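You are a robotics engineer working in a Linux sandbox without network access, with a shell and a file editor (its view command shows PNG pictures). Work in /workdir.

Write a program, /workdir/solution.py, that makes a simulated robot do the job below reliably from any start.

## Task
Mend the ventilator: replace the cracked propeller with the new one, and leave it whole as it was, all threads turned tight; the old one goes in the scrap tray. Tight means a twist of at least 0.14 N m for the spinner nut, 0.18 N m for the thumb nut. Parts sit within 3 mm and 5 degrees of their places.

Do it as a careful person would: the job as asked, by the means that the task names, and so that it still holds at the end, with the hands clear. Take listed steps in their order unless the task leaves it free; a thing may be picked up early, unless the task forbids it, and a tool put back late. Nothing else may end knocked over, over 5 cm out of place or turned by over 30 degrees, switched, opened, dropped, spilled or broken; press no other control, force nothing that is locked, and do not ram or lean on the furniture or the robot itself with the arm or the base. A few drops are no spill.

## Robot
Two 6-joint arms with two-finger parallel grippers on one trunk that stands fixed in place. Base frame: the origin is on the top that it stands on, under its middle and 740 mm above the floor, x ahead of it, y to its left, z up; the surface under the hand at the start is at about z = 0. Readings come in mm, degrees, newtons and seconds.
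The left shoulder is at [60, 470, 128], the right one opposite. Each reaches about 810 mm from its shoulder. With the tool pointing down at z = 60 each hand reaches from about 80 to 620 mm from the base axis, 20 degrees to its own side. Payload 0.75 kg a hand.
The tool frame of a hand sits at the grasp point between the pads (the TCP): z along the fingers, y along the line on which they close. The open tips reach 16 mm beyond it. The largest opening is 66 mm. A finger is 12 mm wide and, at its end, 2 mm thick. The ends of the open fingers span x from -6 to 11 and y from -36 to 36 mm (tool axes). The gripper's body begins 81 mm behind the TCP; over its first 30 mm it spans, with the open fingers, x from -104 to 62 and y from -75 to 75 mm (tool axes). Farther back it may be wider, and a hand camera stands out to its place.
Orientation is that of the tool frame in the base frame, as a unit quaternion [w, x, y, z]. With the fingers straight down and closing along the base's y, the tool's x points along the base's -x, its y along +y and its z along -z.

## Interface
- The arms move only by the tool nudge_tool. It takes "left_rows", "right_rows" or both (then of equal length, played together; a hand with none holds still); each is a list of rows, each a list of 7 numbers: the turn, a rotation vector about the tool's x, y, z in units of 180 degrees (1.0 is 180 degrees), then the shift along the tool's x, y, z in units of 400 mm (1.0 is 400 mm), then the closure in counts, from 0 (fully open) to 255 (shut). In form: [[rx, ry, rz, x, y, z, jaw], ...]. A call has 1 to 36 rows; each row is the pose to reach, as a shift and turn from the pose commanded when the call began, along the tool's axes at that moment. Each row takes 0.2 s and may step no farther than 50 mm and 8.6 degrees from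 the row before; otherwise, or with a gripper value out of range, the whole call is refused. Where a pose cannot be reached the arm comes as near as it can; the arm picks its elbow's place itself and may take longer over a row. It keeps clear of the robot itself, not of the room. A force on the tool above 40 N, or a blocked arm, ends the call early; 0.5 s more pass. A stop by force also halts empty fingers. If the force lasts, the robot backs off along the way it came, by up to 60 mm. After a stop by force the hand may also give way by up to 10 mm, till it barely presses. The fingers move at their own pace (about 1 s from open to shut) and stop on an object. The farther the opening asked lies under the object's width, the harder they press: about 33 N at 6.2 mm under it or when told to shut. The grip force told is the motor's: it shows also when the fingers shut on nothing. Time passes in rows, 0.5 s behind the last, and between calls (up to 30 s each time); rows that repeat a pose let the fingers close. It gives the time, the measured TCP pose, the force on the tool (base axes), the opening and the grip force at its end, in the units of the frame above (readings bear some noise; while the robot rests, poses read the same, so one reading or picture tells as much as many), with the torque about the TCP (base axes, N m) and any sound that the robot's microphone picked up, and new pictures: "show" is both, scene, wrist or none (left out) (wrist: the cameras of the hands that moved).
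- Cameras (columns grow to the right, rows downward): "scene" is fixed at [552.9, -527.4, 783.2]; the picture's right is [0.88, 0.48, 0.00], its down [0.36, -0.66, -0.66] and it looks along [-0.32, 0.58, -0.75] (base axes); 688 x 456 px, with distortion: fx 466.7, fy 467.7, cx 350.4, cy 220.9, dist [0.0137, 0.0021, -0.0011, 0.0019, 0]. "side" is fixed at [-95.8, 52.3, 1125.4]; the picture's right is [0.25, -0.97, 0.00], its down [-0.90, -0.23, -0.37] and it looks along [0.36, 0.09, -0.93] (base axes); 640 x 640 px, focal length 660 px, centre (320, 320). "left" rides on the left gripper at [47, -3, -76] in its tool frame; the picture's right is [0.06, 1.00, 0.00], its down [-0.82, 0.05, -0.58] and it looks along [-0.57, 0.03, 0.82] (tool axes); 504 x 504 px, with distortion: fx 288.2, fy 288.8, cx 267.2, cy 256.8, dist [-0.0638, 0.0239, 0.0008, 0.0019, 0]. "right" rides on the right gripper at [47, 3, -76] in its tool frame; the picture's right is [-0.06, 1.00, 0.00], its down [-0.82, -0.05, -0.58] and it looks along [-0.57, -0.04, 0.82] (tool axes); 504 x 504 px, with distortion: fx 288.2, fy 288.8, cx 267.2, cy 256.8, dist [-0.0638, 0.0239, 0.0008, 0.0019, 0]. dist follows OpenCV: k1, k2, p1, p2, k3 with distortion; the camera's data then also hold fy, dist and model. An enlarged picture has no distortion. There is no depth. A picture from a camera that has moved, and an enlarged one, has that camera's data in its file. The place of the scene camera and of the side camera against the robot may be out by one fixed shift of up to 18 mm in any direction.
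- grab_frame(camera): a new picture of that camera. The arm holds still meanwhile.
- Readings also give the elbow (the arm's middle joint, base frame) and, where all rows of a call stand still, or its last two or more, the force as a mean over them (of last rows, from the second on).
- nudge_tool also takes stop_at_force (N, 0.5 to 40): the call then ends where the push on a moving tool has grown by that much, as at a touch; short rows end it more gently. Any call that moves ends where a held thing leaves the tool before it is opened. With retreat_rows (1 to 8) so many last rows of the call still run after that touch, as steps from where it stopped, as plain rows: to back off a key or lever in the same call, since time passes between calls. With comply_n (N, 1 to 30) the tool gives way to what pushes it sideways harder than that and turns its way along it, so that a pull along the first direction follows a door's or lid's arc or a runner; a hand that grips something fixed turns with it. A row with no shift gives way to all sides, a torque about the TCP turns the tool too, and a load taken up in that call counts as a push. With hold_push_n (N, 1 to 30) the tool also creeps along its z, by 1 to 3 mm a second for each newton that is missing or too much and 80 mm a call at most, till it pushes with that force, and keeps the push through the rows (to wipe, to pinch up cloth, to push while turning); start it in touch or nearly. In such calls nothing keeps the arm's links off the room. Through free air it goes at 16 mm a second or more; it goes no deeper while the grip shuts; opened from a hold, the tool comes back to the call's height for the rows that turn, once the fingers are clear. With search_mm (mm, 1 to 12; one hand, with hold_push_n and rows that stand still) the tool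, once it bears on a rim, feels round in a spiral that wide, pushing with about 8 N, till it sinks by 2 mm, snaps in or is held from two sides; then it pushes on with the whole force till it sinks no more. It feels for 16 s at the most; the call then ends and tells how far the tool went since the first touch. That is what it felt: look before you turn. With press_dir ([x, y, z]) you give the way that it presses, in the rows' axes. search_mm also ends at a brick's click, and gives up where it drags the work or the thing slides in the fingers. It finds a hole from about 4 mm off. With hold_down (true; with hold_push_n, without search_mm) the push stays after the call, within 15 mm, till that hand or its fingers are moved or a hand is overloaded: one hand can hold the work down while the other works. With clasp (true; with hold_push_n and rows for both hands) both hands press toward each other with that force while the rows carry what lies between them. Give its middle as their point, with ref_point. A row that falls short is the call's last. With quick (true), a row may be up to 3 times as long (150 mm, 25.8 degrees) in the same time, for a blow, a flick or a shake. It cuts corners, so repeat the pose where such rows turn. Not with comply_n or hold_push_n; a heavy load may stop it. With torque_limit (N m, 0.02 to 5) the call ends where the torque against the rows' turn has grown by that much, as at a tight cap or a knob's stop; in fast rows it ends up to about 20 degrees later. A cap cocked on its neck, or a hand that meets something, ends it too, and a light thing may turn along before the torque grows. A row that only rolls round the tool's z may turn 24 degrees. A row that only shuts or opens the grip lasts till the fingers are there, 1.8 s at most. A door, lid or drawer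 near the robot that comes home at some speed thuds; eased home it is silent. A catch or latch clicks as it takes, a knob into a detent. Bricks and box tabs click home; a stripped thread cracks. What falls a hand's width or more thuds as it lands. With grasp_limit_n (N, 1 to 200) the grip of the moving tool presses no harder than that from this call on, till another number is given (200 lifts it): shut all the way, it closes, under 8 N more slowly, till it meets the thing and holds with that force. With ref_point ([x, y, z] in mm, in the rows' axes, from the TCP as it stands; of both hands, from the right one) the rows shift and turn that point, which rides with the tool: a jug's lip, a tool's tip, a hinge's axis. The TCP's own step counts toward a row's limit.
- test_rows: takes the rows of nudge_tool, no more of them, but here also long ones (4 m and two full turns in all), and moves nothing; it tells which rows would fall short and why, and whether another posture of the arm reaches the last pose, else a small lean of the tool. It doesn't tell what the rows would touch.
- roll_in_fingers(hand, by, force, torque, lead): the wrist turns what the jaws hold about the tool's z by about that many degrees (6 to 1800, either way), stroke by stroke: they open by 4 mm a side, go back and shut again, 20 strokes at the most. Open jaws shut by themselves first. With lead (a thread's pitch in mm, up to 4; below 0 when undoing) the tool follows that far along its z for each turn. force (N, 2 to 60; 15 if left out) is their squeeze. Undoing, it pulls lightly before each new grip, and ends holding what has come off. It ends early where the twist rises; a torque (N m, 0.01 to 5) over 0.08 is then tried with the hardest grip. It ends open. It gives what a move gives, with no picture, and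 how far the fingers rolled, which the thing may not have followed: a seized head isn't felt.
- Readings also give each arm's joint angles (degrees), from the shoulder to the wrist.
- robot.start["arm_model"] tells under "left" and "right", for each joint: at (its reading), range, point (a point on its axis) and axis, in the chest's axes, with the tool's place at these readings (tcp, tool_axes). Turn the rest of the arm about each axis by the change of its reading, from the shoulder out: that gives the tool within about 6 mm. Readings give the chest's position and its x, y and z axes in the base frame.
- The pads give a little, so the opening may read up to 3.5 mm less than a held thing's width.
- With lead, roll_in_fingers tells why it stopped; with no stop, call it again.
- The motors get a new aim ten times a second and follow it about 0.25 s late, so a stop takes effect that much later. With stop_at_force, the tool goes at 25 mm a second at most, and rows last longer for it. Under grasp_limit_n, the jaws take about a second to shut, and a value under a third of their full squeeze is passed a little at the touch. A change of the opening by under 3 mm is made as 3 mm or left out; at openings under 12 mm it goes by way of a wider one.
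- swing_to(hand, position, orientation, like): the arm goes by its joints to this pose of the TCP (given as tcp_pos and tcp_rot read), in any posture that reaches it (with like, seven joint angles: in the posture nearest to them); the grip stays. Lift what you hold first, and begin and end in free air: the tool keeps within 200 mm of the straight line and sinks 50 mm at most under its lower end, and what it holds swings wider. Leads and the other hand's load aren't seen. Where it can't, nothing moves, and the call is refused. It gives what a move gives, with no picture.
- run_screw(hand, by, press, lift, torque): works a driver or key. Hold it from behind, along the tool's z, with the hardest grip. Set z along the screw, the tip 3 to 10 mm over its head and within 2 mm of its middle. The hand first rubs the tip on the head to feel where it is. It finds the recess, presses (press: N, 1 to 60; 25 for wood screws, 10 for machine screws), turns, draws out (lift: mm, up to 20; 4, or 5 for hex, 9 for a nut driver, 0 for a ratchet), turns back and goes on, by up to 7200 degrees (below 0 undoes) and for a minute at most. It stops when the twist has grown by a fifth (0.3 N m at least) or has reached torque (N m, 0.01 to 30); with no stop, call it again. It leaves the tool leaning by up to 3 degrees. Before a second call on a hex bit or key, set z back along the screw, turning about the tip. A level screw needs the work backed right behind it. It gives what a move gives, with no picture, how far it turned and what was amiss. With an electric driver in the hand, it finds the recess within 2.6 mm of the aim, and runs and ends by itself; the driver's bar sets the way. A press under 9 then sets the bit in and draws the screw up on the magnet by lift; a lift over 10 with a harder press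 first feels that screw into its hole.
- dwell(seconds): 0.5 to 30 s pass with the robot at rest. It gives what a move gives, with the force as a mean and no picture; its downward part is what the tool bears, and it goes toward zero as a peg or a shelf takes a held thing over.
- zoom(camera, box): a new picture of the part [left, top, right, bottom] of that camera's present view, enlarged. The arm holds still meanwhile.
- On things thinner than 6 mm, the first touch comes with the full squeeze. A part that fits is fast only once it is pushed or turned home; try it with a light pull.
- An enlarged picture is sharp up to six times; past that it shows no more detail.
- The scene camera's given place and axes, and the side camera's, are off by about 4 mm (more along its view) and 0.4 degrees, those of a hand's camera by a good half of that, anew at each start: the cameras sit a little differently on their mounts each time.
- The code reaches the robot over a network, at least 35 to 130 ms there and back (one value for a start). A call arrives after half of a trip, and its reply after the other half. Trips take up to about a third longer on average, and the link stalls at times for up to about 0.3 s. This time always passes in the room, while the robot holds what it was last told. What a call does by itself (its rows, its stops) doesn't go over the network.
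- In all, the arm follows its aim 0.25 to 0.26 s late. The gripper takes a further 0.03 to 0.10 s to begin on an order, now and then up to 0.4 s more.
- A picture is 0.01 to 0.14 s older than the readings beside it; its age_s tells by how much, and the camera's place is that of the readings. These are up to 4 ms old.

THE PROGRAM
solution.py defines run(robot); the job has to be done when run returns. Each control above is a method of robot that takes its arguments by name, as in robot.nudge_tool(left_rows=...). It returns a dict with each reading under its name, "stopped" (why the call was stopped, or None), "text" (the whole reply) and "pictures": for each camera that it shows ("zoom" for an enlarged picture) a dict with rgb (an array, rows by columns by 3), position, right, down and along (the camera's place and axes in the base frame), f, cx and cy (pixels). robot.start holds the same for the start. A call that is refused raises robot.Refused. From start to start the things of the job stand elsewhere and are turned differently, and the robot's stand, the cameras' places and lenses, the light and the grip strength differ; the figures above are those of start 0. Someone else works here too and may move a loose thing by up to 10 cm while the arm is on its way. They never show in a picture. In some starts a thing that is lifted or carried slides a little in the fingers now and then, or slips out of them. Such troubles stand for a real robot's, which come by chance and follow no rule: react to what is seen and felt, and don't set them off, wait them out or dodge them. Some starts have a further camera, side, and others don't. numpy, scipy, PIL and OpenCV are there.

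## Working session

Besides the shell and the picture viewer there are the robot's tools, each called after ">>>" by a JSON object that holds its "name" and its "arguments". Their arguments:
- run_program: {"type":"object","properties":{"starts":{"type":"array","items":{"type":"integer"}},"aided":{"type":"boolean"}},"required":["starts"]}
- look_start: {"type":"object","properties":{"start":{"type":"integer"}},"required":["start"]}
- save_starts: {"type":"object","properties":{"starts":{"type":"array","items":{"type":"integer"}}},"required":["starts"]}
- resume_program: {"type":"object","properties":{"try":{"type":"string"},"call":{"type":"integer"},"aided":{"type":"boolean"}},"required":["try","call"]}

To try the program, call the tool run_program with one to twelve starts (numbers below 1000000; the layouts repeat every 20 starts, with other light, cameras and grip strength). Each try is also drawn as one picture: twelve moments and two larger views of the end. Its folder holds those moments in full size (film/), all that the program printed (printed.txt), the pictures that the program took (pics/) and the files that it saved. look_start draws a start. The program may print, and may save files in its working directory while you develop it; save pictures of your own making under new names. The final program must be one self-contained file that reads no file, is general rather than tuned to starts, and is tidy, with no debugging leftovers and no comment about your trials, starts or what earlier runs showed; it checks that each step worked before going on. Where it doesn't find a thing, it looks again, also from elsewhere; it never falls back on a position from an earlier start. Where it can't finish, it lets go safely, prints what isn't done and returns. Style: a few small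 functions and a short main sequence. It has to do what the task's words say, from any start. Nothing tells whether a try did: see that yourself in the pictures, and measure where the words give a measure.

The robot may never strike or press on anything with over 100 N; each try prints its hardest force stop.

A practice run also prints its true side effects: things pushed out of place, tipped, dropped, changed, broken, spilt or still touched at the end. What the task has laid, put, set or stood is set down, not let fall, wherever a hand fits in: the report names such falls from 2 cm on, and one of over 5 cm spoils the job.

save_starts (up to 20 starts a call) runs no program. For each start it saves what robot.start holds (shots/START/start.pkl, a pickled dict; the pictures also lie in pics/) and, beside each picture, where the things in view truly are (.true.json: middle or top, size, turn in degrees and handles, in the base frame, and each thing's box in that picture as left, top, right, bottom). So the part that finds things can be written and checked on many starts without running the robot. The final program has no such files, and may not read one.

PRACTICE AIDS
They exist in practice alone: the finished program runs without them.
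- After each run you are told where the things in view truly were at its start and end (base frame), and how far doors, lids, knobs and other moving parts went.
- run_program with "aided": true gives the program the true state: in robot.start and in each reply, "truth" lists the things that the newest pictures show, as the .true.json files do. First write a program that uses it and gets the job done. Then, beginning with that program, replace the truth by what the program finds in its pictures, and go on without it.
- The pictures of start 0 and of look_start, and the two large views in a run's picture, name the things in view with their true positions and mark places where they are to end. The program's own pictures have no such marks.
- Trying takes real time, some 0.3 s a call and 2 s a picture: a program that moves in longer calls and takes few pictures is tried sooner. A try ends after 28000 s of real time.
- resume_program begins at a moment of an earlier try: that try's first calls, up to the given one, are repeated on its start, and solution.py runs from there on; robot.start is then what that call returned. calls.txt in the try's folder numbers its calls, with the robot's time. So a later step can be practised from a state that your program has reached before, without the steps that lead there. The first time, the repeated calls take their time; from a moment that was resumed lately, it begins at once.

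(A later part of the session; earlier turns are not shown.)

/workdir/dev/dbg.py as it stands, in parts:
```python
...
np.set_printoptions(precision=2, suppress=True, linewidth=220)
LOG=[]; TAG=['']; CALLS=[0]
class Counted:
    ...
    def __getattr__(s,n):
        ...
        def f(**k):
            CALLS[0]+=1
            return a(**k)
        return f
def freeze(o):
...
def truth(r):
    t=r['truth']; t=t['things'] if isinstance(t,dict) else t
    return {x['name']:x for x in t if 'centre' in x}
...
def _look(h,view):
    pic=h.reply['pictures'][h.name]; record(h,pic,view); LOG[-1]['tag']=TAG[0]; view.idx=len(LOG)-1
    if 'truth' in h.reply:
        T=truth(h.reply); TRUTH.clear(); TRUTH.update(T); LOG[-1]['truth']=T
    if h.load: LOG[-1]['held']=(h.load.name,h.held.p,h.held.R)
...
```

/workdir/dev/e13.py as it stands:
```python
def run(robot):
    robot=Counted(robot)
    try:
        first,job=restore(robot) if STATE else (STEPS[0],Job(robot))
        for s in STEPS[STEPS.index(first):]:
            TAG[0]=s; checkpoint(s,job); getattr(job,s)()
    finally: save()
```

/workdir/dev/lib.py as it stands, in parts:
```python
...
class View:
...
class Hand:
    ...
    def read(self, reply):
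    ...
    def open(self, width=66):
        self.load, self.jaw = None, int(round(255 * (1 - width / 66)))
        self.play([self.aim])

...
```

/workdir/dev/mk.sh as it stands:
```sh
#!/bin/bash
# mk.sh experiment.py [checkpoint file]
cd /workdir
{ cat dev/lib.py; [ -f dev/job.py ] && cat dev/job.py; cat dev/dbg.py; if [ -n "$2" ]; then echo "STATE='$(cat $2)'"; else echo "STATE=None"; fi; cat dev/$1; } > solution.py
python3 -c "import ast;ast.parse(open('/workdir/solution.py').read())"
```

>>> {"name": "run_program", "arguments": {"starts": [0], "aided": true}}

```text
start 0: the program crashed; ended at 4 s after 2 calls; force stops 0; side effects: none; picture: runs/016_start0/film.png
truly, at the start (base frame, mm): propeller middle [184.0, -102.0, 16.0], turned 41.0 degrees; louvre panel middle [307.0, 100.0, 105.0], turned -90.0 degrees; spinner nut middle [320.0, 100.0, 83.0], turned -90.0 degrees; thumb nut middle [213.0, 100.0, 100.0], turned -90.0 degrees; cracked propeller middle [321.0, 100.0, 54.0], turned -90.0 degrees; scrap tray top [420.0, -150.0, 4.0], turned -90.0 degrees; scrap tray middle [420.0, -150.0, 15.0], turned -90.0 degrees
truly, at the end (base frame, mm): propeller middle [184.0, -102.0, 16.0], turned 41.0 degrees; louvre panel middle [307.0, 100.0, 105.0], turned -90.0 degrees; spinner nut middle [320.0, 100.0, 83.0], turned -90.0 degrees; thumb nut middle [213.0, 100.0, 100.0], turned -90.0 degrees; cracked propeller middle [321.0, 100.0, 54.0], turned -90.0 degrees; scrap tray top [420.0, -150.0, 4.0], turned -90.0 degrees; scrap tray middle [420.0, -150.0, 15.0], turned -90.0 degrees
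CHECKPOINT survey call 0
  r move t=3.8 c1 to [ 174.2 -285.5  290. ] miss [ 0.29 -2.68 -1.1 ] rot [ 0.58 -0.26 -0.06] F [-0.4  1.3 -0.6] w 66.0 
Traceback (most recent call last):
  File "solution.py", line 832, in run
    TAG[0]=s; checkpoint(s,job); getattr(job,s)()
                                 ~~~~~~~~~~~~~~^^
  File "solution.py", line 498, in survey
    if hand.calibrate():
       ~~~~~~~~~~~~~~^^
  File "solution.py", line 412, in calibrate
    view = self.look()
  File "solution.py", line 790, in g
    r=f(self,*a,**k)
  File "solution.py", line 406, in look
    view = View(self.read(self.robot.grab_frame(camera=self.name))['pictures'][self.name])
                ~~~~~~~~~^^^^^^^^^^^^^^^^^^^^^^^^^^^^^^^^^^^^^^^^^
  File "solution.py", line 306, in read
    self.reply, self.width, self.twist = reply, reply[name + '_width'], reply[name + '_moment'][2]
                                                ~~~~~^^^^^^^^^^^^^^^^^
KeyError: 'right_width'
```

```bash
cd /workdir; python3 - <<'EOF'
s=open('dev/lib.py').read()
s=s.replace("View(self.read(self.robot.grab_frame(camera=self.name))['pictures'][self.name])","View(self.robot.grab_frame(camera=self.name)['pictures'][self.name])")
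open('dev/lib.py','w').write(s)
s=open('dev/dbg.py').read()
s=s.replace("""            return a(**k)
""","""            LAST[0]=a(**k); return LAST[0]
""").replace("CALLS=[0]","CALLS=[0]; LAST=[None]")
s=s.replace("pic=h.reply['pictures'][h.name]","pic=LAST[0]['pictures'][h.name]").replace("""    if 'truth' in h.reply:
        T=truth(h.reply)""","""    if 'truth' in LAST[0]:
        T=truth(LAST[0])""")
open('dev/dbg.py','w').write(s)
EOF
dev/mk.sh e13.py
```

```text
(no output)
```

>>> {"name": "run_program", "arguments": {"starts": [0], "aided": true}}

```text
start 0: the program crashed; ended at 148 s after 85 calls; force stops 0; side effects: none; picture: runs/017_start0/film.png
truly, at the start (base frame, mm): propeller middle [184.0, -102.0, 16.0], turned 41.0 degrees; louvre panel middle [307.0, 100.0, 105.0], turned -90.0 degrees; spinner nut middle [320.0, 100.0, 83.0], turned -90.0 degrees; thumb nut middle [213.0, 100.0, 100.0], turned -90.0 degrees; cracked propeller middle [321.0, 100.0, 54.0], turned -90.0 degrees; scrap tray top [420.0, -150.0, 4.0], turned -90.0 degrees; scrap tray middle [420.0, -150.0, 15.0], turned -90.0 degrees
truly, at the end (base frame, mm): propeller middle [184.0, -102.0, 16.0], turned 41.0 degrees; louvre panel middle [43.0, 196.0, 20.0], turned -90.0 degrees; spinner nut middle [320.0, 100.0, 83.0], turned -90.0 degrees; thumb nut middle [251.0, 281.0, 10.0], turned -57.0 degrees; cracked propeller middle [321.0, 100.0, 54.0], turned -90.0 degrees; scrap tray top [420.0, -150.0, 4.0], turned -90.0 degrees; fan leaflet middle [528.0, 476.0, 133.0], turned -94.0 degrees; scrap tray middle [420.0, -150.0, 15.0], turned -90.0 degrees

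  l move t=119.0 c67 to [313.64 104.99 123.  ] miss [ 1.01 -0.26 -2.  ] rot [0.05 0.17 0.07] F [ 2.4 -4.1  0.6] w 27.9 
  l move t=120.6 c68 to [313.64 104.99 123.  ] miss [ 0.86  1.62 -1.83] rot [0.62 0.22 0.09] F [-1.3  2.  -2.3] w 27.9 
  l move t=122.1 c69 to [313.64 104.99 123.  ] miss [ 0.47  0.61 -1.58] rot [0.33 0.27 0.12] F [ 1.9 -3.3 -0.3] w 27.9 
  l trim c70 miss [ 0.26  0.25 -1.55]
  l close louvre panel w 13.4 g 33.1 held [-6.99 -0.41 36.51]
  l move t=127.0 c72 to [313.81 105.24 152.55] miss [-0.13 -1.13 -5.21] rot [0.47 0.28 0.17] F [ 4.1 -5.8 -0.1] w 13.4 
  l move t=130.8 c73 to [ 48.81 200.13 152.55] miss [1.61 1.54 1.58] rot [-0.82 -0.6   0.02] F [ 0.5  0.  -2.5] w 13.4 
  l move t=133.0 c74 to [ 48.81 200.13  61.55] miss [ 1.88 -2.43  0.92] rot [-0.4  -0.33 -0.21] F [ 0.2 -3.7  0.2] w 13.4 
   fit #10 PANEL [ 57.55 197.63  26.08] rot [-0.22 -0.28  0.87] moved [-0.17  0.34  0.12] hits 104 0.75 truth [45.0, 195.0] foot 26.0 tilt 1 yaw -90.0
  l move t=135.7 c76 to [ 48.95 199.9   32.42] miss [ 0.24 -0.98  3.35] rot [-0.57 -0.2  -0.03] F [ 2.2 -0.2 17.8] w 13.4 PRESS
  l move t=139.4 c79 to [ 49.3  198.94  70.97] miss [-0.06  1.37  0.29] rot [ 0.04 -0.15  0.06] F [ 0.2 -0.3 -0.7] w 28.3 
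CHECKPOINT remove_spinner call 79
  l move t=142.8 c81 to [ 49.33 199.99 160.  ] miss [-2.57  2.19 -1.  ] rot [-0.12 -0.13 -0.16] F [-0.2 -1.6 -1.1] w 66.0 
  l move t=145.8 c82 to [224.37 284.82 160.  ] miss [-0.23 -1.37  4.05] rot [-0.89  0.31 -0.41] F [-0.2 -1.3  0.9] w 66.0 
  l move t=147.9 c83 to [224.37 284.82  81.  ] miss [-0.37  1.79  1.45] rot [-0.68  0.02 -0.02] F [ 0.3  1.3 -1.3] w 66.0 
   fit #11 HOUSING NONE
   find #12 HOUSING NONE
Traceback (most recent call last):
  File "solution.py", line 832, in run
    TAG[0]=s; checkpoint(s,job); getattr(job,s)()
                                 ~~~~~~~~~~~~~~^^
  File "solution.py", line 676, in remove_spinner
    self.over(self.left, self.thumb, HOUSING, self.fan)
    ~~~~~~~~~^^^^^^^^^^^^^^^^^^^^^^^^^^^^^^^^^^^^^^^^^^
  File "solution.py", line 661, in over
    self.register(hand, shape, known)
    ~~~~~~~~~~~~~^^^^^^^^^^^^^^^^^^^^
  File "solution.py", line 491, in register
    raise Trouble('the ventilator cannot be made out')
<run_path>.Trouble: the ventilator cannot be made out
```

```bash
cd /workdir; cut -c1-220 runs/017_start0/printed.txt | head -80
```

```text
CHECKPOINT survey call 0
  r move t=3.8 c1 to [ 174.2 -285.5  290. ] miss [ 0.76 -2.47 -1.22] rot [ 0.53 -0.28 -0.01] F [ 0.1  1.3 -0.9] w 66.0 
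   fit #0 FINGERS [ 0.22  0.56 -0.8 ] rot [ 0. -0. -0.] moved [ 0.22  0.56 -0.8 ] hits 61 0.90
   fit #0 FINGERS [ 0.22  0.56 -0.8 ] rot [ 0. -0. -0.] moved [ 0.22  0.56 -0.8 ] hits 61 0.90
   fit #0 FINGERS [ 0.22  0.56 -0.8 ] rot [ 0. -0. -0.] moved [ 0.22  0.56 -0.8 ] hits 61 0.90
   fit #0 FINGERS [ 0.22  0.56 -0.8 ] rot [ 0. -0. -0.] moved [ 0.22  0.56 -0.8 ] hits 61 0.90
  l move t=6.5 c3 to [170.  70. 290.] miss [-0.91 -0.02 -1.01] rot [ 0.42 -0.15 -0.06] F [-0.6  6.3 -5.5] w 66.0 
   fit #1 FINGERS NONE
   fit #1 FINGERS NONE
   fit #1 FINGERS [-3.1   2.41 -0.86] rot [-0.  0.  0.] moved [-3.1   2.41 -0.86] hits 68 1.00
   fit #1 FINGERS [-3.1   2.41 -0.86] rot [-0.  0.  0.] moved [-3.1   2.41 -0.86] hits 68 1.00
  l move t=8.7 c5 to [220.  60. 290.] miss [-1.92 -1.86 -1.  ] rot [ 0.21  0.13 -0.17] F [-0.9  0.5  0.1] w 66.0 
   find #2 PANEL [308.    92.2   81.14] rot [-1.53  1.92 -0.1 ] moved [58.   32.2  -3.86] hits 412 0.94 truth [307.0, 100.0] foot 85.0 tilt 0 yaw -90.0
  l error [ 0.   -0.06  0.19 -2.48  0.63  0.01] thing [320.88 104.63  85.  ]
  l move t=12.0 c7 to [220.89 103.72 200.  ] miss [-0.09 -0.08 -2.4 ] rot [0.23 0.09 0.04] F [ 0.5  0.1 -1.2] w 66.0 
   find #3 PANEL [320.81 105.49  84.98] rot [ 0.07 -0.03  0.86] moved [69.92  1.77 -0.02] hits 358 0.93 truth [307.0, 100.0] foot 85.0 tilt 0 yaw -90.0
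  l error [ 0.   -0.06  0.18 -2.42  0.59  0.01] thing [320.64 105.1   85.  ]
  r move t=14.8 c9 to [ 159.67 -198.16  290.  ] miss [-1.96 -0.9  -0.8 ] rot [-0.36 -0.08  0.05] F [-0.7 -2.9 -3.8] w 66.0 
   find #4 NEW_PROPELLER [ 207.15 -115.58   -5.13] rot [-3.63 -1.23 69.84] moved [37.15 54.42 -5.13] hits 233 1.00 truth [184.0, -102.0] foot 0.0 tilt 0 yaw 41.0
  r error [ 0.   -0.36 -0.35  3.52 -0.3  -0.03] thing [180.11 -99.34   0.  ]
CHECKPOINT remove_thumb_nut call 10
  l move t=17.8 c12 to [183.65 103.04 170.  ] miss [ 1.68 -1.9  -1.88] rot [-0.03  0.03  0.  ] F [ 2.4 -5.6  1.2] w 66.0 
   fit #5 PANEL [320.63 105.29  85.21] rot [-0.08 -0.01  0.84] moved [-0.01  0.2   0.21] hits 361 0.91 truth [307.0, 100.0] foot 85.0 tilt 0 yaw -90.0
  l error [ 0.02  0.06  0.05 -2.44  0.67  0.05] thing [320.64 105.1   85.  ]
  l move t=19.5 c14 to [208.65 103.42 160.  ] miss [1.25 1.08 1.85] rot [-0.37 -0.23 -0.  ] F [-0.3 -2.4  0.6] w 66.0 
  l move t=21.1 c15 to [208.65 103.42 141.  ] miss [-1.17  2.37 -0.12] rot [ 0.09 -0.06  0.33] F [ 1.8 -3.9  1.2] w 66.0 
   fit #6 PANEL [321.17 105.5   84.91] rot [0.02 0.03 0.98] moved [ 0.53  0.4  -0.09] hits 307 0.88 truth [307.0, 100.0] foot 85.0 tilt 0 yaw -90.0
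  l error [ 0.11  0.02  0.09 -2.46  0.64  0.04] thing [320.64 105.1   85.  ]
  l move t=24.6 c18 to [213.65 103.49 111.  ] miss [0.06 0.62 0.05] rot [ 0.04 -0.07 -0.05] F [-0.3  0.1  0.3] w 41.0 
  l trim c19 miss [0.08 0.52 0.16]
  l close thumb nut w 26.3 g 32.9 held [-0.13 -0.08 21.22]
  l trim c22 miss [0.56 0.59 0.43]
  l close thumb nut w 25.2 g 32.7 held [ 0.21  0.19 21.43]
  l roll -330 t=34.8 q6 164.5 a-q 0.50 Mz -0.05 p [213.72 103.7  112.14] F [ 0.6 -0.5  4.7] w 25.2 
  l trim c26 miss [ 0.47 -0.    0.32]
  l close thumb nut w 25.4 g 33.0 held [-0.37  0.21 21.31]
  l roll -330 t=43.8 q6 164.4 a-q 0.60 Mz -0.03 p [213.99 103.48 113.08] F [-1.  -0.5  0.4] w 25.4 
  l trim c30 miss [0.74 0.27 0.37]
  l close thumb nut w 25.7 g 33.0 held [-0.52  0.39 21.36]
  l roll -330 t=53.0 q6 164.8 a-q 0.20 Mz -0.03 p [214.18 102.69 113.79] F [-0.3 -1.3  1.4] w 25.4 
  l trim c34 miss [ 0.82  0.36 -0.85]
  l close thumb nut w 26.0 g 33.3 held [-0.29  0.56 20.05]
  l roll -330 t=62.2 q6 164.1 a-q 0.90 Mz -0.01 p [213.97 102.57 113.27] F [ 2.3 -6.   4.3] w 25.4 
  l trim c38 miss [ 0.66  0.76 -1.59]
  l close thumb nut w 26.0 g 33.1 held [ 0.64  0.33 19.33]
  l roll -330 t=71.2 q6 164.6 a-q 0.40 Mz -0.02 p [213.71 104.1  113.83] F [-0.8  1.6  4. ] w 25.7 
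  l trim c42 miss [ 0.83  0.6  -2.05]
  l close thumb nut w 26.3 g 32.8 held [ 0.15  0.27 18.83]
  l roll -330 t=80.4 q6 164.4 a-q 0.60 Mz -0.06 p [213.79 103.7  114.1 ] F [-2.2  0.2  2.1] w 26.1 
  l move t=86.5 c47 to [213.65 103.49 116.5 ] miss [-0.26 -0.51 -1.29] rot [-0.05 -0.06  0.21] F [-0.6 -0.3 -1.2] w 36.1 
  l trim c47 miss [-0.26 -0.51 -1.29]
  l close thumb nut w 26.3 g 32.9 held [-0.39  0.24 19.91]
  l roll -329 t=91.0 q6 164.5 a-q 0.50 Mz 0.04 p [213.82 103.88 116.  ] F [-0.1 -1.8 -1.5] w 26.3 
  l move t=92.4 c50 to [213.82 103.88 122.  ] miss [0.14 0.13 0.86] rot [-0.21  0.02 -0.09] F [ 0.6 -2.2 -4.5] w 26.3 PRESS
  l move t=94.3 c51 to [213.82 103.88 145.  ] miss [0.51 0.45 0.36] rot [-0.08  0.06 -0.15] F [-0.2  0.9 -1.9] w 26.3 
  l roll 96 t=95.9 q6 68.5 a-q -0.63 Mz 0.01 p [215.51 104.24 145.37] F [-0.1 -1.5  0.5] w 26.3 
  l move t=98.9 c53 to [252.74 283.89 135.91] miss [-0.87 -0.38  3.01] rot [-0.75 -0.12  0.18] F [-0.3 -0.5 -1.1] w 26.3 
  l move t=101.0 c54 to [252.74 283.89  44.91] miss [-1.24 -0.75 -0.1 ] rot [-0.32  0.2  -0.25] F [-2.2  0.6 -1.8] w 26.3 
   fit #7 THUMB_NUT [255.73 283.59  18.99] rot [  -0.4    -0.26 -128.05] moved [ 4.09  0.35 -5.91] hits 27 0.90 truth [253.0, 279.0] foot 24.0 tilt 1 yaw -57.0
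  l move t=103.4 c56 to [248.63 283.49  21.8 ] miss [ 1.37  1.13 -0.61] rot [ 0.08 -0.12 -0.08] F [0.6 0.1 2.1] w 26.3 PRESS
  l move t=107.1 c59 to [250.27 285.68  56.12] miss [0.15 0.5  0.02] rot [-0.04  0.01 -0.04] F [-1.3  2.1 -2.2] w 40.3 
CHECKPOINT remove_panel call 59
  l move t=110.6 c61 to [250.61 286.51 160.  ] miss [-0.51  0.33  0.38] rot [-0.06 -0.06  0.47] F [ 0.  -0.1  0.2] w 66.0 
  l move t=113.6 c62 to [283.64 104.54 170.  ] miss [ 0.81  1.09 -2.03] rot [ 0.57 -0.24 -0.04] F [-1.   1.6 -2.3] w 66.0 
   fit #8 PANEL [320.8  104.75  85.15] rot [-0.01  0.01  0.82] moved [ 0.16 -0.34  0.15] hits 297 0.90 truth [308.0, 100.0] foot 85.0 tilt 0 yaw -90.0
  l error [ 0.12 -0.03  0.2  -2.47  0.6   0.09] thing [320.64 105.1   85.  ]
  l move t=115.5 c64 to [308.64 104.92 153.  ] miss [ 1.14 -2.08 -0.07] rot [ 0.11  0.05 -0.12] F [-1.1  0.7  0.1] w 66.0 
   fit #9 PANEL [320.67 105.    85.14] rot [-0.04 -0.07  0.79] moved [ 0.03 -0.09  0.14] hits 241 0.85 truth [308.0, 100.0] foot 85.0 tilt 0 yaw -90.0
  l error [ 0.09  0.02  0.14 -2.43  0.67  0.12] thing [320.64 105.1   85.  ]
  l move t=119.0 c67 to [313.64 104.99 123.  ] miss [ 1.01 -0.26 -2.  ] rot [0.05 0.17 0.07] F [ 2.4 -4.1  0.6] w 27.9 
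  l move t=120.6 c68 to [313.64 104.99 123.  ] miss [ 0.86  1.62 -1.83] rot [0.62 0.22 0.09] F [-1.3  2.  -2.3] w 27.9 
  l move t=122.1 c69 to [313.64 104.99 123.  ] miss [ 0.47  0.61 -1.58] rot [0.33 0.27 0.12] F [ 1.9 -3.3 -0.3] w 27.9 
  l trim c70 miss [ 0.26  0.25 -1.55]
  l close louvre panel w 13.4 g 33.1 held [-6.99 -0.41 36.51]
  l move t=127.0 c72 to [313.81 105.24 152.55] miss [-0.13 -1.13 -5.21] rot [0.47 0.28 0.17] F [ 4.1 -5.8 -0.1] w 13.4 
  l move t=130.8 c73 to [ 48.81 200.13 152.55] miss [1.61 1.54 1.58] rot [-0.82 -0.6   0.02] F [ 0.5  0.  -2.5] w 13.4 
  l move t=133.0 c74 to [ 48.81 200.13  61.55] miss [ 1.88 -2.43  0.92] rot [-0.4  -0.33 -0.21] F [ 0.2 -3.7  0.2] w 13.4 
   fit #10 PANEL [ 57.55 197.63  26.08] rot [-0.22 -0.28  0.87] moved [-0.17  0.34  0.12] hits 104 0.75 truth [45.0, 195.0] foot 26.0 tilt 1 yaw -90.0
  l move t=135.7 c76 to [ 48.95 199.9   32.42] miss [ 0.24 -0.98  3.35] rot [-0.57 -0.2  -0.03] F [ 2.2 -0.2 17.8] w 13.4 PRESS
  l move t=139.4 c79 to [ 49.3  198.94  70.97] miss [-0.06  1.37  0.29] rot [ 0.04 -0.15  0.06] F [ 0.2 -0.3 -0.7] w 28.3 
```

```bash
cd /workdir && ls && ls dev runs && cat dev/lib.py
```

```text
dev
pics
runs
shots
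solution.py
start0
dev:
ba.py
base0.py
base1.py
dbg.py
e1.py
e10.py
e11.py
e12.py
e13.py
e2.py
e3.py
e4.py
e5.py
e6.py
e7.py
e8.py
e9.py
job.py
lib.py
lib_old.py
mk.sh
off.py
servo1.py
sheet.py
trk0.py
vis0.py

runs:
002_start13
003_start0
005_start6
006_start4
006_start8
007_start10
008_start10
009_start10
010_start0
011_start0
012_start0
013_start0
014_start0
015_start0
016_start0
017_start0
"""Mends the ventilator: swaps the cracked propeller for the new one and closes it up again.

Lengths are in mm, angles in degrees. Things are found by fitting their edges to the hand cameras' pictures; the same
fits correct the arms' joint readings. The left hand works the nuts and the panel, the right hand the propellers.
"""
import cv2
import numpy as np
from scipy import ndimage
from scipy.optimize import least_squares
from scipy.spatial.transform import Rotation

UP = np.array([0.0, 0.0, 1.0])
DOWN = np.diag([-1.0, 1.0, -1.0])


class Trouble(Exception):
    """A step did not work out."""


# ---------------------------------------------------------------- geometry

def turn(rotvec):
    return Rotation.from_rotvec(rotvec, degrees=True).as_matrix()


def turn_of(R):
    return Rotation.from_matrix(R).as_rotvec(degrees=True)


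def unit(v):
    return v / np.linalg.norm(v, axis=-1, keepdims=True)


def apart(a, b):
    """Distance between two points as seen from above."""
    return float(np.hypot(a[0] - b[0], a[1] - b[1]))


def raised(point, z):
    return np.array([point[0], point[1], z], float)


class Pose:
    def __init__(self, p=(0, 0, 0), R=np.eye(3)):
        self.p, self.R = np.array(p, float), R

    def __call__(self, points):
        return np.asarray(points, float) @ self.R.T + self.p

    def __matmul__(self, other):
        return Pose(self(other.p), self.R @ other.R)

    def inverse(self):
        return Pose(-self.p @ self.R, self.R.T)

    def moved(self, shift=(0, 0, 0), rotvec=(0, 0, 0)):
        return Pose(self.p + shift, turn(rotvec) @ self.R)

    def levelled(self, z):
        return Pose(raised(self.p, z), turn(np.degrees(np.arctan2(self.R[1, 0], self.R[0, 0])) * UP))

    @property
    def tilt(self):
        return np.degrees(np.arccos(min(abs(self.R[2, 2]), 1)))


# ---------------------------------------------------------------- shapes
# An edge is sampled in rows of nine: the point, the edge's direction and the way to its brighter side.

def line(a, b, bright, n):
    a, b = np.array(a, float), np.array(b, float)
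    t = (np.arange(n)[:, None] + 0.5) / n
    return np.c_[a + t * (b - a), np.tile(unit(b - a), (n, 1)), np.tile(bright, (n, 1))]


def rectangle(x0, x1, y, z, inside, n):
    return np.vstack([line((x0, -y, z), (x0, y, z), (inside, 0, 0), n), line((x1, -y, z), (x1, y, z), (-inside, 0, 0), n),
                      line((x0, -y, z), (x1, -y, z), (0, inside, 0), n), line((x0, y, z), (x1, y, z), (0, -inside, 0), n)])


def circle(radius, z, inside, n):
    a = np.arange(n) * 2 * np.pi / n
    c, s, o = np.cos(a), np.sin(a), np.zeros(n)
    return np.c_[radius * c, radius * s, z + o, -s, c, o, -inside * c, -inside * s, o]


def propeller_edges():
    rim = np.array([(19.8, 6.4, 3.6), (39.2, 14.6, 3.9), (57.4, 25.1, 3.8), (60.3, 36.8, 5.8), (56.8, 47.2, 7.8),
                    (45.4, 59.0, 11.0), (30.7, 67.5, 14.4), (17.3, 68.8, 16.9), (6.8, 62.5, 18.9), (9.5, 53.2, 18.4),
                    (10.8, 43.6, 18.5), (10.4, 32.0, 18.4), (8.0, 20.1, 18.6)])
    blade = np.vstack([line(a, b, unit(np.cross(UP, b - a)), 3) for a, b in zip(rim, rim[1:])]).reshape(-1, 3)
    blades = [(blade @ turn(72 * k * UP).T).reshape(-1, 9) for k in range(5)]
    return np.vstack(blades + [circle(19, 32, 1, 40), circle(4.45, 32, -1, 16)])


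class Shape:
    """Edges of a thing, the mix of red, green and blue in which they show, and boxes that hide some of them.

    Of a rounded shape only the outline counts. The first `rough` edges lead a fit till it is close.
    """

    def __init__(self, edges, tint=(0.5, 0.3, 0.2), solids=(), rounded=False, rough=None, yaws=(0,), least=60):
        self.edges, self.tint, self.solids, self.rounded = edges, tint, solids, rounded
        self.rough, self.yaws, self.least = rough or len(edges), yaws, least


FINGERS = Shape(np.vstack([edge for s in (-1, 1) for edge in (
    line((7.7, s * 32.9, 15.55), (-0.3, s * 32.9, 15.55), (0, -s, 0), 10),
    line((-2.37, s * 33.19, 12.55), (-11.72, s * 35.7, -14.45), (-1, 0, 0), 12),
    line((9.3, s * 35.63, 12.55), (14.34, s * 48.73, -14.45), (1, 0, 0), 12))]), least=45)
HOUSING = Shape(np.vstack([rectangle(-125, 100, 100, 85, 1, 40), circle(80, 85, -1, 90)]), least=50)
PANEL = Shape(np.vstack([rectangle(-127, 102, 102, 4, 1, 40), rectangle(-76, 76, 76, 20, 1, 25), rectangle(-72, 72, 72, 20, -1, 25)]
                        + [line((x + 2 * s, -70, 19.4), (x + 2 * s, 70, 19.4), (-s, 0, 0), 8)
                           for x in range(-54, 55, 18) for s in (-1, 1)]),
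              solids=[((-73, -73, 4), (73, 73, 16)), ((-29, -8, 20), (29, 8, 41)), ((-121, -14, 4.5), (-93, 14, 26))],
              rough=160, yaws=range(-30, 31, 5), least=70)
THUMB_NUT = Shape(np.vstack([circle(12.8, z, 1, 48) for z in (0, 20)]), (0.5, 0, -1), rounded=True, least=18)
SPINNER = Shape(np.vstack([circle(r, z, 1, 48) for r, z in ((15, 0), (15.7, 3), (15.6, 17), (13.6, 21), (10.6, 24.2))]),
                (1.5, -1.2, 0), rounded=True, least=18)
BLADES = dict(edges=propeller_edges(), solids=[((-16, -16, 0), (16, 16, 31.5))], yaws=range(0, 72, 9), least=45)
NEW_PROPELLER = Shape(tint=(-0.8, 0, 1), **BLADES)
OLD_PROPELLER = Shape(tint=(1, 0, -1.4), **BLADES)
TRAY = Shape(rectangle(-90, 90, 90, 30, 1, 30), (1, -1, 0), yaws=range(-45, 45, 6), least=35)


def hidden(points, eye, solids):
    out, d = np.zeros(len(points), bool), eye - points + 1e-9
    for low, high in solids:
        t0, t1 = (np.array(low) - points) / d, (np.array(high) - points) / d
        enter, leave = np.minimum(t0, t1).max(1), np.maximum(t0, t1).min(1)
        out |= (leave > np.maximum(enter, 0.005)) & (enter < 1)
    return out


# ---------------------------------------------------------------- pictures
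# How freely a fit may shift and turn a shape.
FREE = (30, 30, 30, 30, 30, 30)
UPRIGHT = (30, 30, 30, 0.001, 0.001, 0.001)
STANDING = (30, 30, 0.001, 0.001, 0.001, 0.001)


def sample(image, uv):
    return ndimage.map_coordinates(image, [uv[..., 1], uv[..., 0]], order=1, mode='nearest')


class View:
    def __init__(self, picture):
        self.rgb = np.asarray(picture['rgb'])
        axes = np.array([picture['right'], picture['down'], picture['along']], float).T
        self.pose = Pose(picture['position'], Rotation.from_matrix(axes).as_matrix())
        self.f = np.array([picture['f'], picture.get('fy', picture['f'])], float)
        self.centre = np.array([picture['cx'], picture['cy']], float)
        self.dist = np.array(picture.get('dist', np.zeros(5)), float)
        self.size = np.array(self.rgb.shape[1::-1])
        dark = (cv2.GaussianBlur(self.rgb.max(2), (0, 0), 1.5) < 52).astype(np.uint8)
        self.clear = 1 - cv2.dilate(cv2.morphologyEx(dark, cv2.MORPH_OPEN, np.ones((11, 11))), np.ones((9, 9)))

    def image(self, shape, blur):
        return cv2.GaussianBlur(self.rgb.astype(np.float32) @ np.float32(shape.tint), (0, 0), blur)

    def project(self, points):
        q = (points - self.pose.p) @ self.pose.R
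        depth = np.maximum(q[..., 2], 1.0)
        x, y = np.clip(q[..., 0] / depth, -2, 2), np.clip(q[..., 1] / depth, -2, 2)
        k1, k2, p1, p2, k3 = self.dist
        r2 = x * x + y * y
        g = 1 + r2 * (k1 + r2 * (k2 + r2 * k3))
        return np.stack([x * g + 2 * p1 * x * y + p2 * (r2 + 2 * x * x),
                         y * g + 2 * p2 * x * y + p1 * (r2 + 2 * y * y)], -1) * self.f + self.centre

    def trace(self, shape, pose):
        """The shape's edges in the picture: pixels, their directions along and across, and which of them can show."""
        points, ways, bright = np.split(shape.edges, 3, 1)
        uv = self.project(pose(points))
        along = unit(self.project(pose(points + 0.5 * ways)) - uv + 1e-9)
        across = along[:, ::-1] * [-1, 1]
        across *= np.sign(((self.project(pose(points + 0.5 * bright)) - uv) * across).sum(1, keepdims=True))
        shows = ~hidden(points, pose.inverse()(self.pose.p), shape.solids)
        if shape.rounded:
            shows &= np.isin(np.arange(len(uv)), cv2.convexHull(np.float32(uv), returnPoints=False))
        return uv, along, across, shows

    def match(self, shape, pose, reach, image):
        """Looks across each edge for the nearest strong step in brightness."""
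        uv, along, across, shows = self.trace(shape, pose)
        shows &= ((uv > 4) & (uv < self.size - 5)).all(1) & (sample(self.clear, uv) > 0)
        shows[shape.rough:] &= reach < 5
        s = np.arange(-reach - 1, reach + 1.1, 0.5)
        spots = uv[:, None] + across[:, None] * s[:, None]
        profile = np.mean([sample(image, spots + k * along[:, None]) for k in range(-2, 3)], 0)
        rise = profile[:, 2:] - profile[:, :-2]
        a, b, c, s = rise[:, :-2], rise[:, 1:-1], rise[:, 2:], s[2:-2]
        score = (b >= a) * (b > c) * (b > 3) * np.minimum(b, 25) * np.exp(-(s / reach) ** 2)
        best = np.arange(len(uv)), score.argmax(1)
        offset = s[best[1]] + 0.25 * (a - c)[best] / np.minimum((a - 2 * b + c)[best], -1e-6)
        return shows, shows & (score[best] > 0), uv + across * offset[:, None], across

    def fit(self, shape, start, slack=FREE, reaches=(10, 6, 4, 3, 2, 2)):
        """The pose near `start` at which the shape's edges lie on the picture's, or None."""
        image, pose, x = self.image(shape, 0.7), start, np.zeros(6)
        for reach in reaches:
            shows, found, uv, across = self.match(shape, pose, reach, image)

            def misfit(x):
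                off = self.project(start.moved(x[:3], x[3:])(shape.edges[found, :3])) - uv[found]
                return (off * across[found]).sum(1)

            def cost(x):
                r = misfit(x) * 5 / reach
                return np.r_[np.sign(r) * np.sqrt(np.log1p(r * r)) * reach / 5, x / slack]
            x = least_squares(cost, x, method='lm', max_nfev=100).x
            pose = start.moved(x[:3], x[3:])
        pose.hits = int((np.abs(misfit(x)) < (1.5 if shape.rounded else 0.8)).sum())
        pose.share = pose.hits / max(shows.sum(), 1)
        return pose if pose.hits >= shape.least and pose.share > 0.5 else None

    def search(self, shape, around, span):
        """The likeliest poses of the shape, slid and turned on its plane up to `span` from `around`."""
        blur = 1.5 if shape.rounded else 3
        soft = self.image(shape, blur)
        slope = np.dstack([cv2.Sobel(soft, cv2.CV_32F, 1, 0), cv2.Sobel(soft, cv2.CV_32F, 0, 1)]) / 8
        slope *= (self.clear / (np.linalg.norm(slope, axis=2) + 3))[..., None]
        slope[[0, -1]] = slope[:, [0, -1]] = 0
        steps = np.arange(-span, span + 1, 1.6 * blur * np.linalg.norm(around.p - self.pose.p) / self.f[0])
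        shifts = np.stack(np.meshgrid(steps, steps, [0]), -1).reshape(-1, 3)
        found = []
        for yaw in shape.yaws:
            pose = around.moved(rotvec=yaw * UP)
            _, _, across, shows = self.trace(shape, pose)
            score = np.zeros(len(shifts))
            for k in np.flatnonzero(shows)[::1 + shows.sum() // 90]:
                u, v = np.clip(self.project(pose(shape.edges[k, :3]) + shifts).round().astype(int), 0, self.size - 1).T
                score += np.maximum(slope[v, u] @ across[k], 0) ** 2
            for _ in range(2):
                best = score.argmax()
                found.append((score[best], pose.moved(shifts[best])))
                score[np.linalg.norm(shifts - shifts[best], axis=1) < 15] = 0
        return [pose for _, pose in sorted(found, key=lambda item: -item[0])[:4]]

    def find(self, shape, around, span):
        fits = [self.fit(shape, pose, STANDING, (5, 3, 2, 2)) if shape.rounded else self.fit(shape, pose, FREE, (14, 10, 6, 4, 3, 2, 2))
                for pose in self.search(shape, around, span)]
        fits = [pose for pose in fits if pose and pose.tilt < 10 and abs(pose.p[2] - around.p[2]) < 30]
        return max(fits, key=lambda pose: pose.hits * pose.share, default=None)


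# ---------------------------------------------------------------- arms

JOINTS = [0, 1, 3, 4, 5, 6]
STICTION = np.array([0.15, 1.0, 0.48, 0.2, 0.28, 0.2])
REACH = 580
WRIST = 200


class Hand:
    """One arm. Its true joint angles are the readings `q` plus `error`; they trail the commanded `aim` by `sag` and friction."""

    def __init__(self, robot, name):
        self.robot, self.name, self.jaw, self.load, self.held = robot, name, 0, None, None
        model, chest = robot.start['arm_model'][name], np.array(robot.start['chest position'])
        self.zero = np.array(model['at'])[JOINTS]
        self.pivots = np.array(model['point'])[JOINTS] + chest
        self.axes = unit(np.array(model['axis'])[JOINTS])
        self.home = Pose(model['tcp'] + chest, Rotation.from_matrix(np.array(model['tool_axes']).T).as_matrix())
        self.shoulder = raised(self.pivots[0], self.pivots[1, 2])
        self.sense = float(np.sign(self.axes[5] @ self.home.R[:, 2]))
        self.read(robot.start)
        self.aim, self.sag, self.error, self.stiction = self.q.copy(), np.zeros(6), np.zeros(6), STICTION.copy()
        self.mount = self.pose.inverse() @ View(robot.start['pictures'][name]).pose

    def forward(self, q, tip=(0, 0, 0)):
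        """The tool's pose, and how a degree of each joint shifts the point `tip` and turns the tool."""
        link, pivots, axes = Pose(), [], []
        for R, pivot, axis in zip(turn(self.axes * (q - self.zero)[:, None]), self.pivots, self.axes):
            pivots.append(link(pivot))
            axes.append(link.R @ axis)
            link = link @ Pose(pivot - R @ pivot, R)
        tool = link @ self.home
        return tool, np.vstack([np.radians(np.cross(axes, tool(tip) - pivots)).T, np.transpose(axes)])

    def solve(self, goal, q):
        """The readings near `q` at which the tool is truly at `goal`."""
        for _ in range(40):
            tool, J = self.forward(q + self.error)
            miss = np.r_[goal.p - tool.p, turn_of(goal.R @ tool.R.T)]
            if np.abs(miss).max() < 0.005:
                return q
            step = np.linalg.solve(J.T @ J + 1e-4 * np.eye(6), J.T @ miss)
            q = q + step / max(1, np.abs(step).max() / 15)
        raise Trouble(f'the {self.name} arm cannot reach {goal.p.round()}')

    def stretch(self, pose):
        return np.linalg.norm(pose((0, 0, -WRIST)) - self.shoulder)

    def facing(self, point, lean=0, swing=0):
        """The tool turned away from the shoulder (and on by `swing`), its fingers leaning outward."""
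        out = point - self.shoulder
        return turn((np.degrees(np.arctan2(out[1], out[0])) + swing) * UP) @ turn((0, -lean, 0)) @ DOWN

    @property
    def pose(self):
        return self.forward(self.q + self.error)[0]

    def read(self, reply):
        name = self.name
        self.reply, self.width, self.twist = reply, reply[name + '_width'], reply[name + '_moment'][2]
        self.force = np.array(reply[name + '_force'])
        q = np.array(reply[name + '_joint angles'])[JOINTS]
        tool, J = self.forward(q)
        self.q = q + np.linalg.solve(J[:3].T @ J[:3] + 3 * np.eye(6), J[:3].T @ (reply[name + '_tcp_pos'] - tool.p))
        return reply

    def send(self, rows, aim, **options):
        stopped = self.read(self.robot.nudge_tool(**{self.name + '_rows': rows}, **options))['stopped']
        self.aim = self.q.copy() if stopped else aim
        if self.load and self.width < self.load.width - 6:
            part, self.load = self.load, None
            part.pose = (self.pose @ self.held).levelled(0)
            raise Trouble(f'the {part.name} slipped out of the fingers')
        if stopped and not options:
            raise Trouble(f'the {self.name} arm was stopped: {stopped}')
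        return stopped

    def play(self, aims):
        for first in range(0, len(aims), 36):
            origin, part = self.forward(self.aim)[0].inverse(), aims[first:first + 36]
            steps = [origin @ self.forward(q)[0] for q in part]
            self.send([[*(turn_of(s.R) / 180).tolist(), *(s.p / 400).tolist(), self.jaw] for s in steps], part[-1])

    def move(self, goal, step=25, press=False):
        """Goes straight to `goal`, leading each joint by its friction. With `press` the lead stays on."""
        here = self.pose
        shift, rotvec = goal.p - here.p, turn_of(goal.R @ here.R.T)
        n = int(np.ceil(max(np.linalg.norm(shift) / step, np.linalg.norm(rotvec) / 5, 1)))
        q, aims = self.q, []
        for k in np.arange(1, n + 1) / n:
            before, q = q, self.solve(here.moved(k * shift, k * rotvec), q)
            way = np.clip((q - before) / 0.06, -1, 1)
            aims.append(q + self.sag + self.stiction * way)
        self.play([(self.aim + aims[0]) / 2] + aims + [aims[-1], aims[-1]] + ([] if press else [q + self.sag]))
        if not press:
            short = np.clip(q - self.q, -1, 1) * (0.7 if np.linalg.norm(shift) > 30 else 0.4)
            self.sag = self.sag + 0.7 * short
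            self.stiction = np.clip(self.stiction + 0.3 * short * way, 0.5 * STICTION, 1.6 * STICTION)

    def travel(self, goal, height):
        """Up to `height`, across, and on to `goal`."""
        here = self.pose
        if apart(here.p, goal.p) > 15 and here.p[2] < height - 10:
            self.move(Pose(raised(here.p, height), here.R))
        if apart(here.p, goal.p) > 15 and goal.p[2] < height - 10:
            self.move(Pose(raised(goal.p, height), goal.R))
        self.move(goal)

    def trim(self, point, tip=(0, 0, 0), within=0.6):
        """Brings the tool's point `tip` over `point` with the two joints that stick least."""
        for _ in range(6):
            tool, J = self.forward(self.q + self.error, tip)
            if apart(point, tool(tip)) < within:
                break
            lever, step = J[:2, [0, 4]], np.zeros(6)
            step[[0, 4]] = np.clip(np.linalg.solve(lever, (point - tool(tip))[:2]), -1.5, 1.5)
            step[[0, 4]] *= np.abs(step[[0, 4]]) * np.linalg.norm(lever, axis=0) > 0.5 * within
            q = self.q + step
            aim = q + self.sag + self.stiction * np.sign(step)
            self.play([aim, aim, q + self.sag])
            self.sag = self.sag + 0.4 * np.clip(q - self.q, -0.5, 0.5) * (step != 0)

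    def settle(self, goal, tip=(0, 0, 0), within=0.6):
        for _ in range(3):
            self.move(goal, 8)
            if abs(self.pose.p[2] - goal.p[2]) < 1.5 and apart(self.pose.p, goal.p) < 2.5:
                break
        self.trim(goal(tip), tip, within)

    def roll(self, degrees, **options):
        """Turns the tool about its fingers, clockwise as seen from the wrist."""
        n = int(np.ceil(abs(degrees) / 23.5)) or 1
        angles = (degrees * np.arange(1, n + 1) / n + 180) % 360 - 180
        rows = [[0, 0, float(a) / 180, 0, 0, 0, self.jaw] for a in angles]
        return self.send(rows, self.aim + [0, 0, 0, 0, 0, degrees * self.sense], **options)

    def wind_to(self, angle, **options):
        return self.roll(angle - self.aim[5] * self.sense, **options)

    def relax(self):
        self.play([self.q + self.sag])

    def open(self, width=66):
        self.load, self.jaw = None, int(round(255 * (1 - width / 66)))
        self.play([self.aim])

    def close(self, part):
        self.jaw = 255
        self.play([self.aim])
        if abs(self.width - part.width) > 4:
            raise Trouble(f'the fingers closed to {self.width} mm, not on the {part.name}')
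        self.load, self.held = part, self.pose.inverse() @ part.pose

    def holding(self, point, R):
        """The tool's pose, turned much like `R`, that has the held part upright with its foot at `point`."""
        R = turn(np.degrees(np.cross(R @ self.held.R[:, 2], UP))) @ R
        return Pose(point - R @ self.held.p, R)

    def look(self):
        view = View(self.robot.grab_frame(camera=self.name)['pictures'][self.name])
        view.pose = self.pose @ self.mount
        return view

    def calibrate(self):
        """Measures where the camera sits from the open fingertips in its picture."""
        view = self.look()
        view.pose, view.clear = self.mount, np.ones_like(view.clear)
        tips = None
        for reach in (4, 10, 20, 30):
            fit = view.fit(FINGERS, Pose(), UPRIGHT, (reach, 0.7 * reach, 8, 4, 2, 2))
            tips = fit if fit and (not tips or fit.hits > tips.hits) else tips
        if tips:
            self.mount = tips.inverse() @ self.mount
        return tips

    def correct(self, seen, known, rows=slice(6)):
        """Changes `error` as little as will bring what was `seen` to its `known` pose, and gives the pose it has then."""
        thing = self.pose.inverse() @ seen
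        for _ in range(3):
            tool, J = self.forward(self.q + self.error, thing.p)
            miss = np.r_[known.p - tool(thing.p), turn_of(known.R @ (tool @ thing).R.T)][rows]
            self.error = self.error + J[rows].T @ np.linalg.solve(J[rows] @ J[rows].T + 0.02 * np.eye(len(miss)), miss)
        return self.pose @ thing

    def level_on(self, seen, z):
        """Corrects the arm by a thing that lies level at height `z`, and gives that thing's pose."""
        return self.correct(seen, seen.levelled(z), slice(2, 5)).levelled(z)
```

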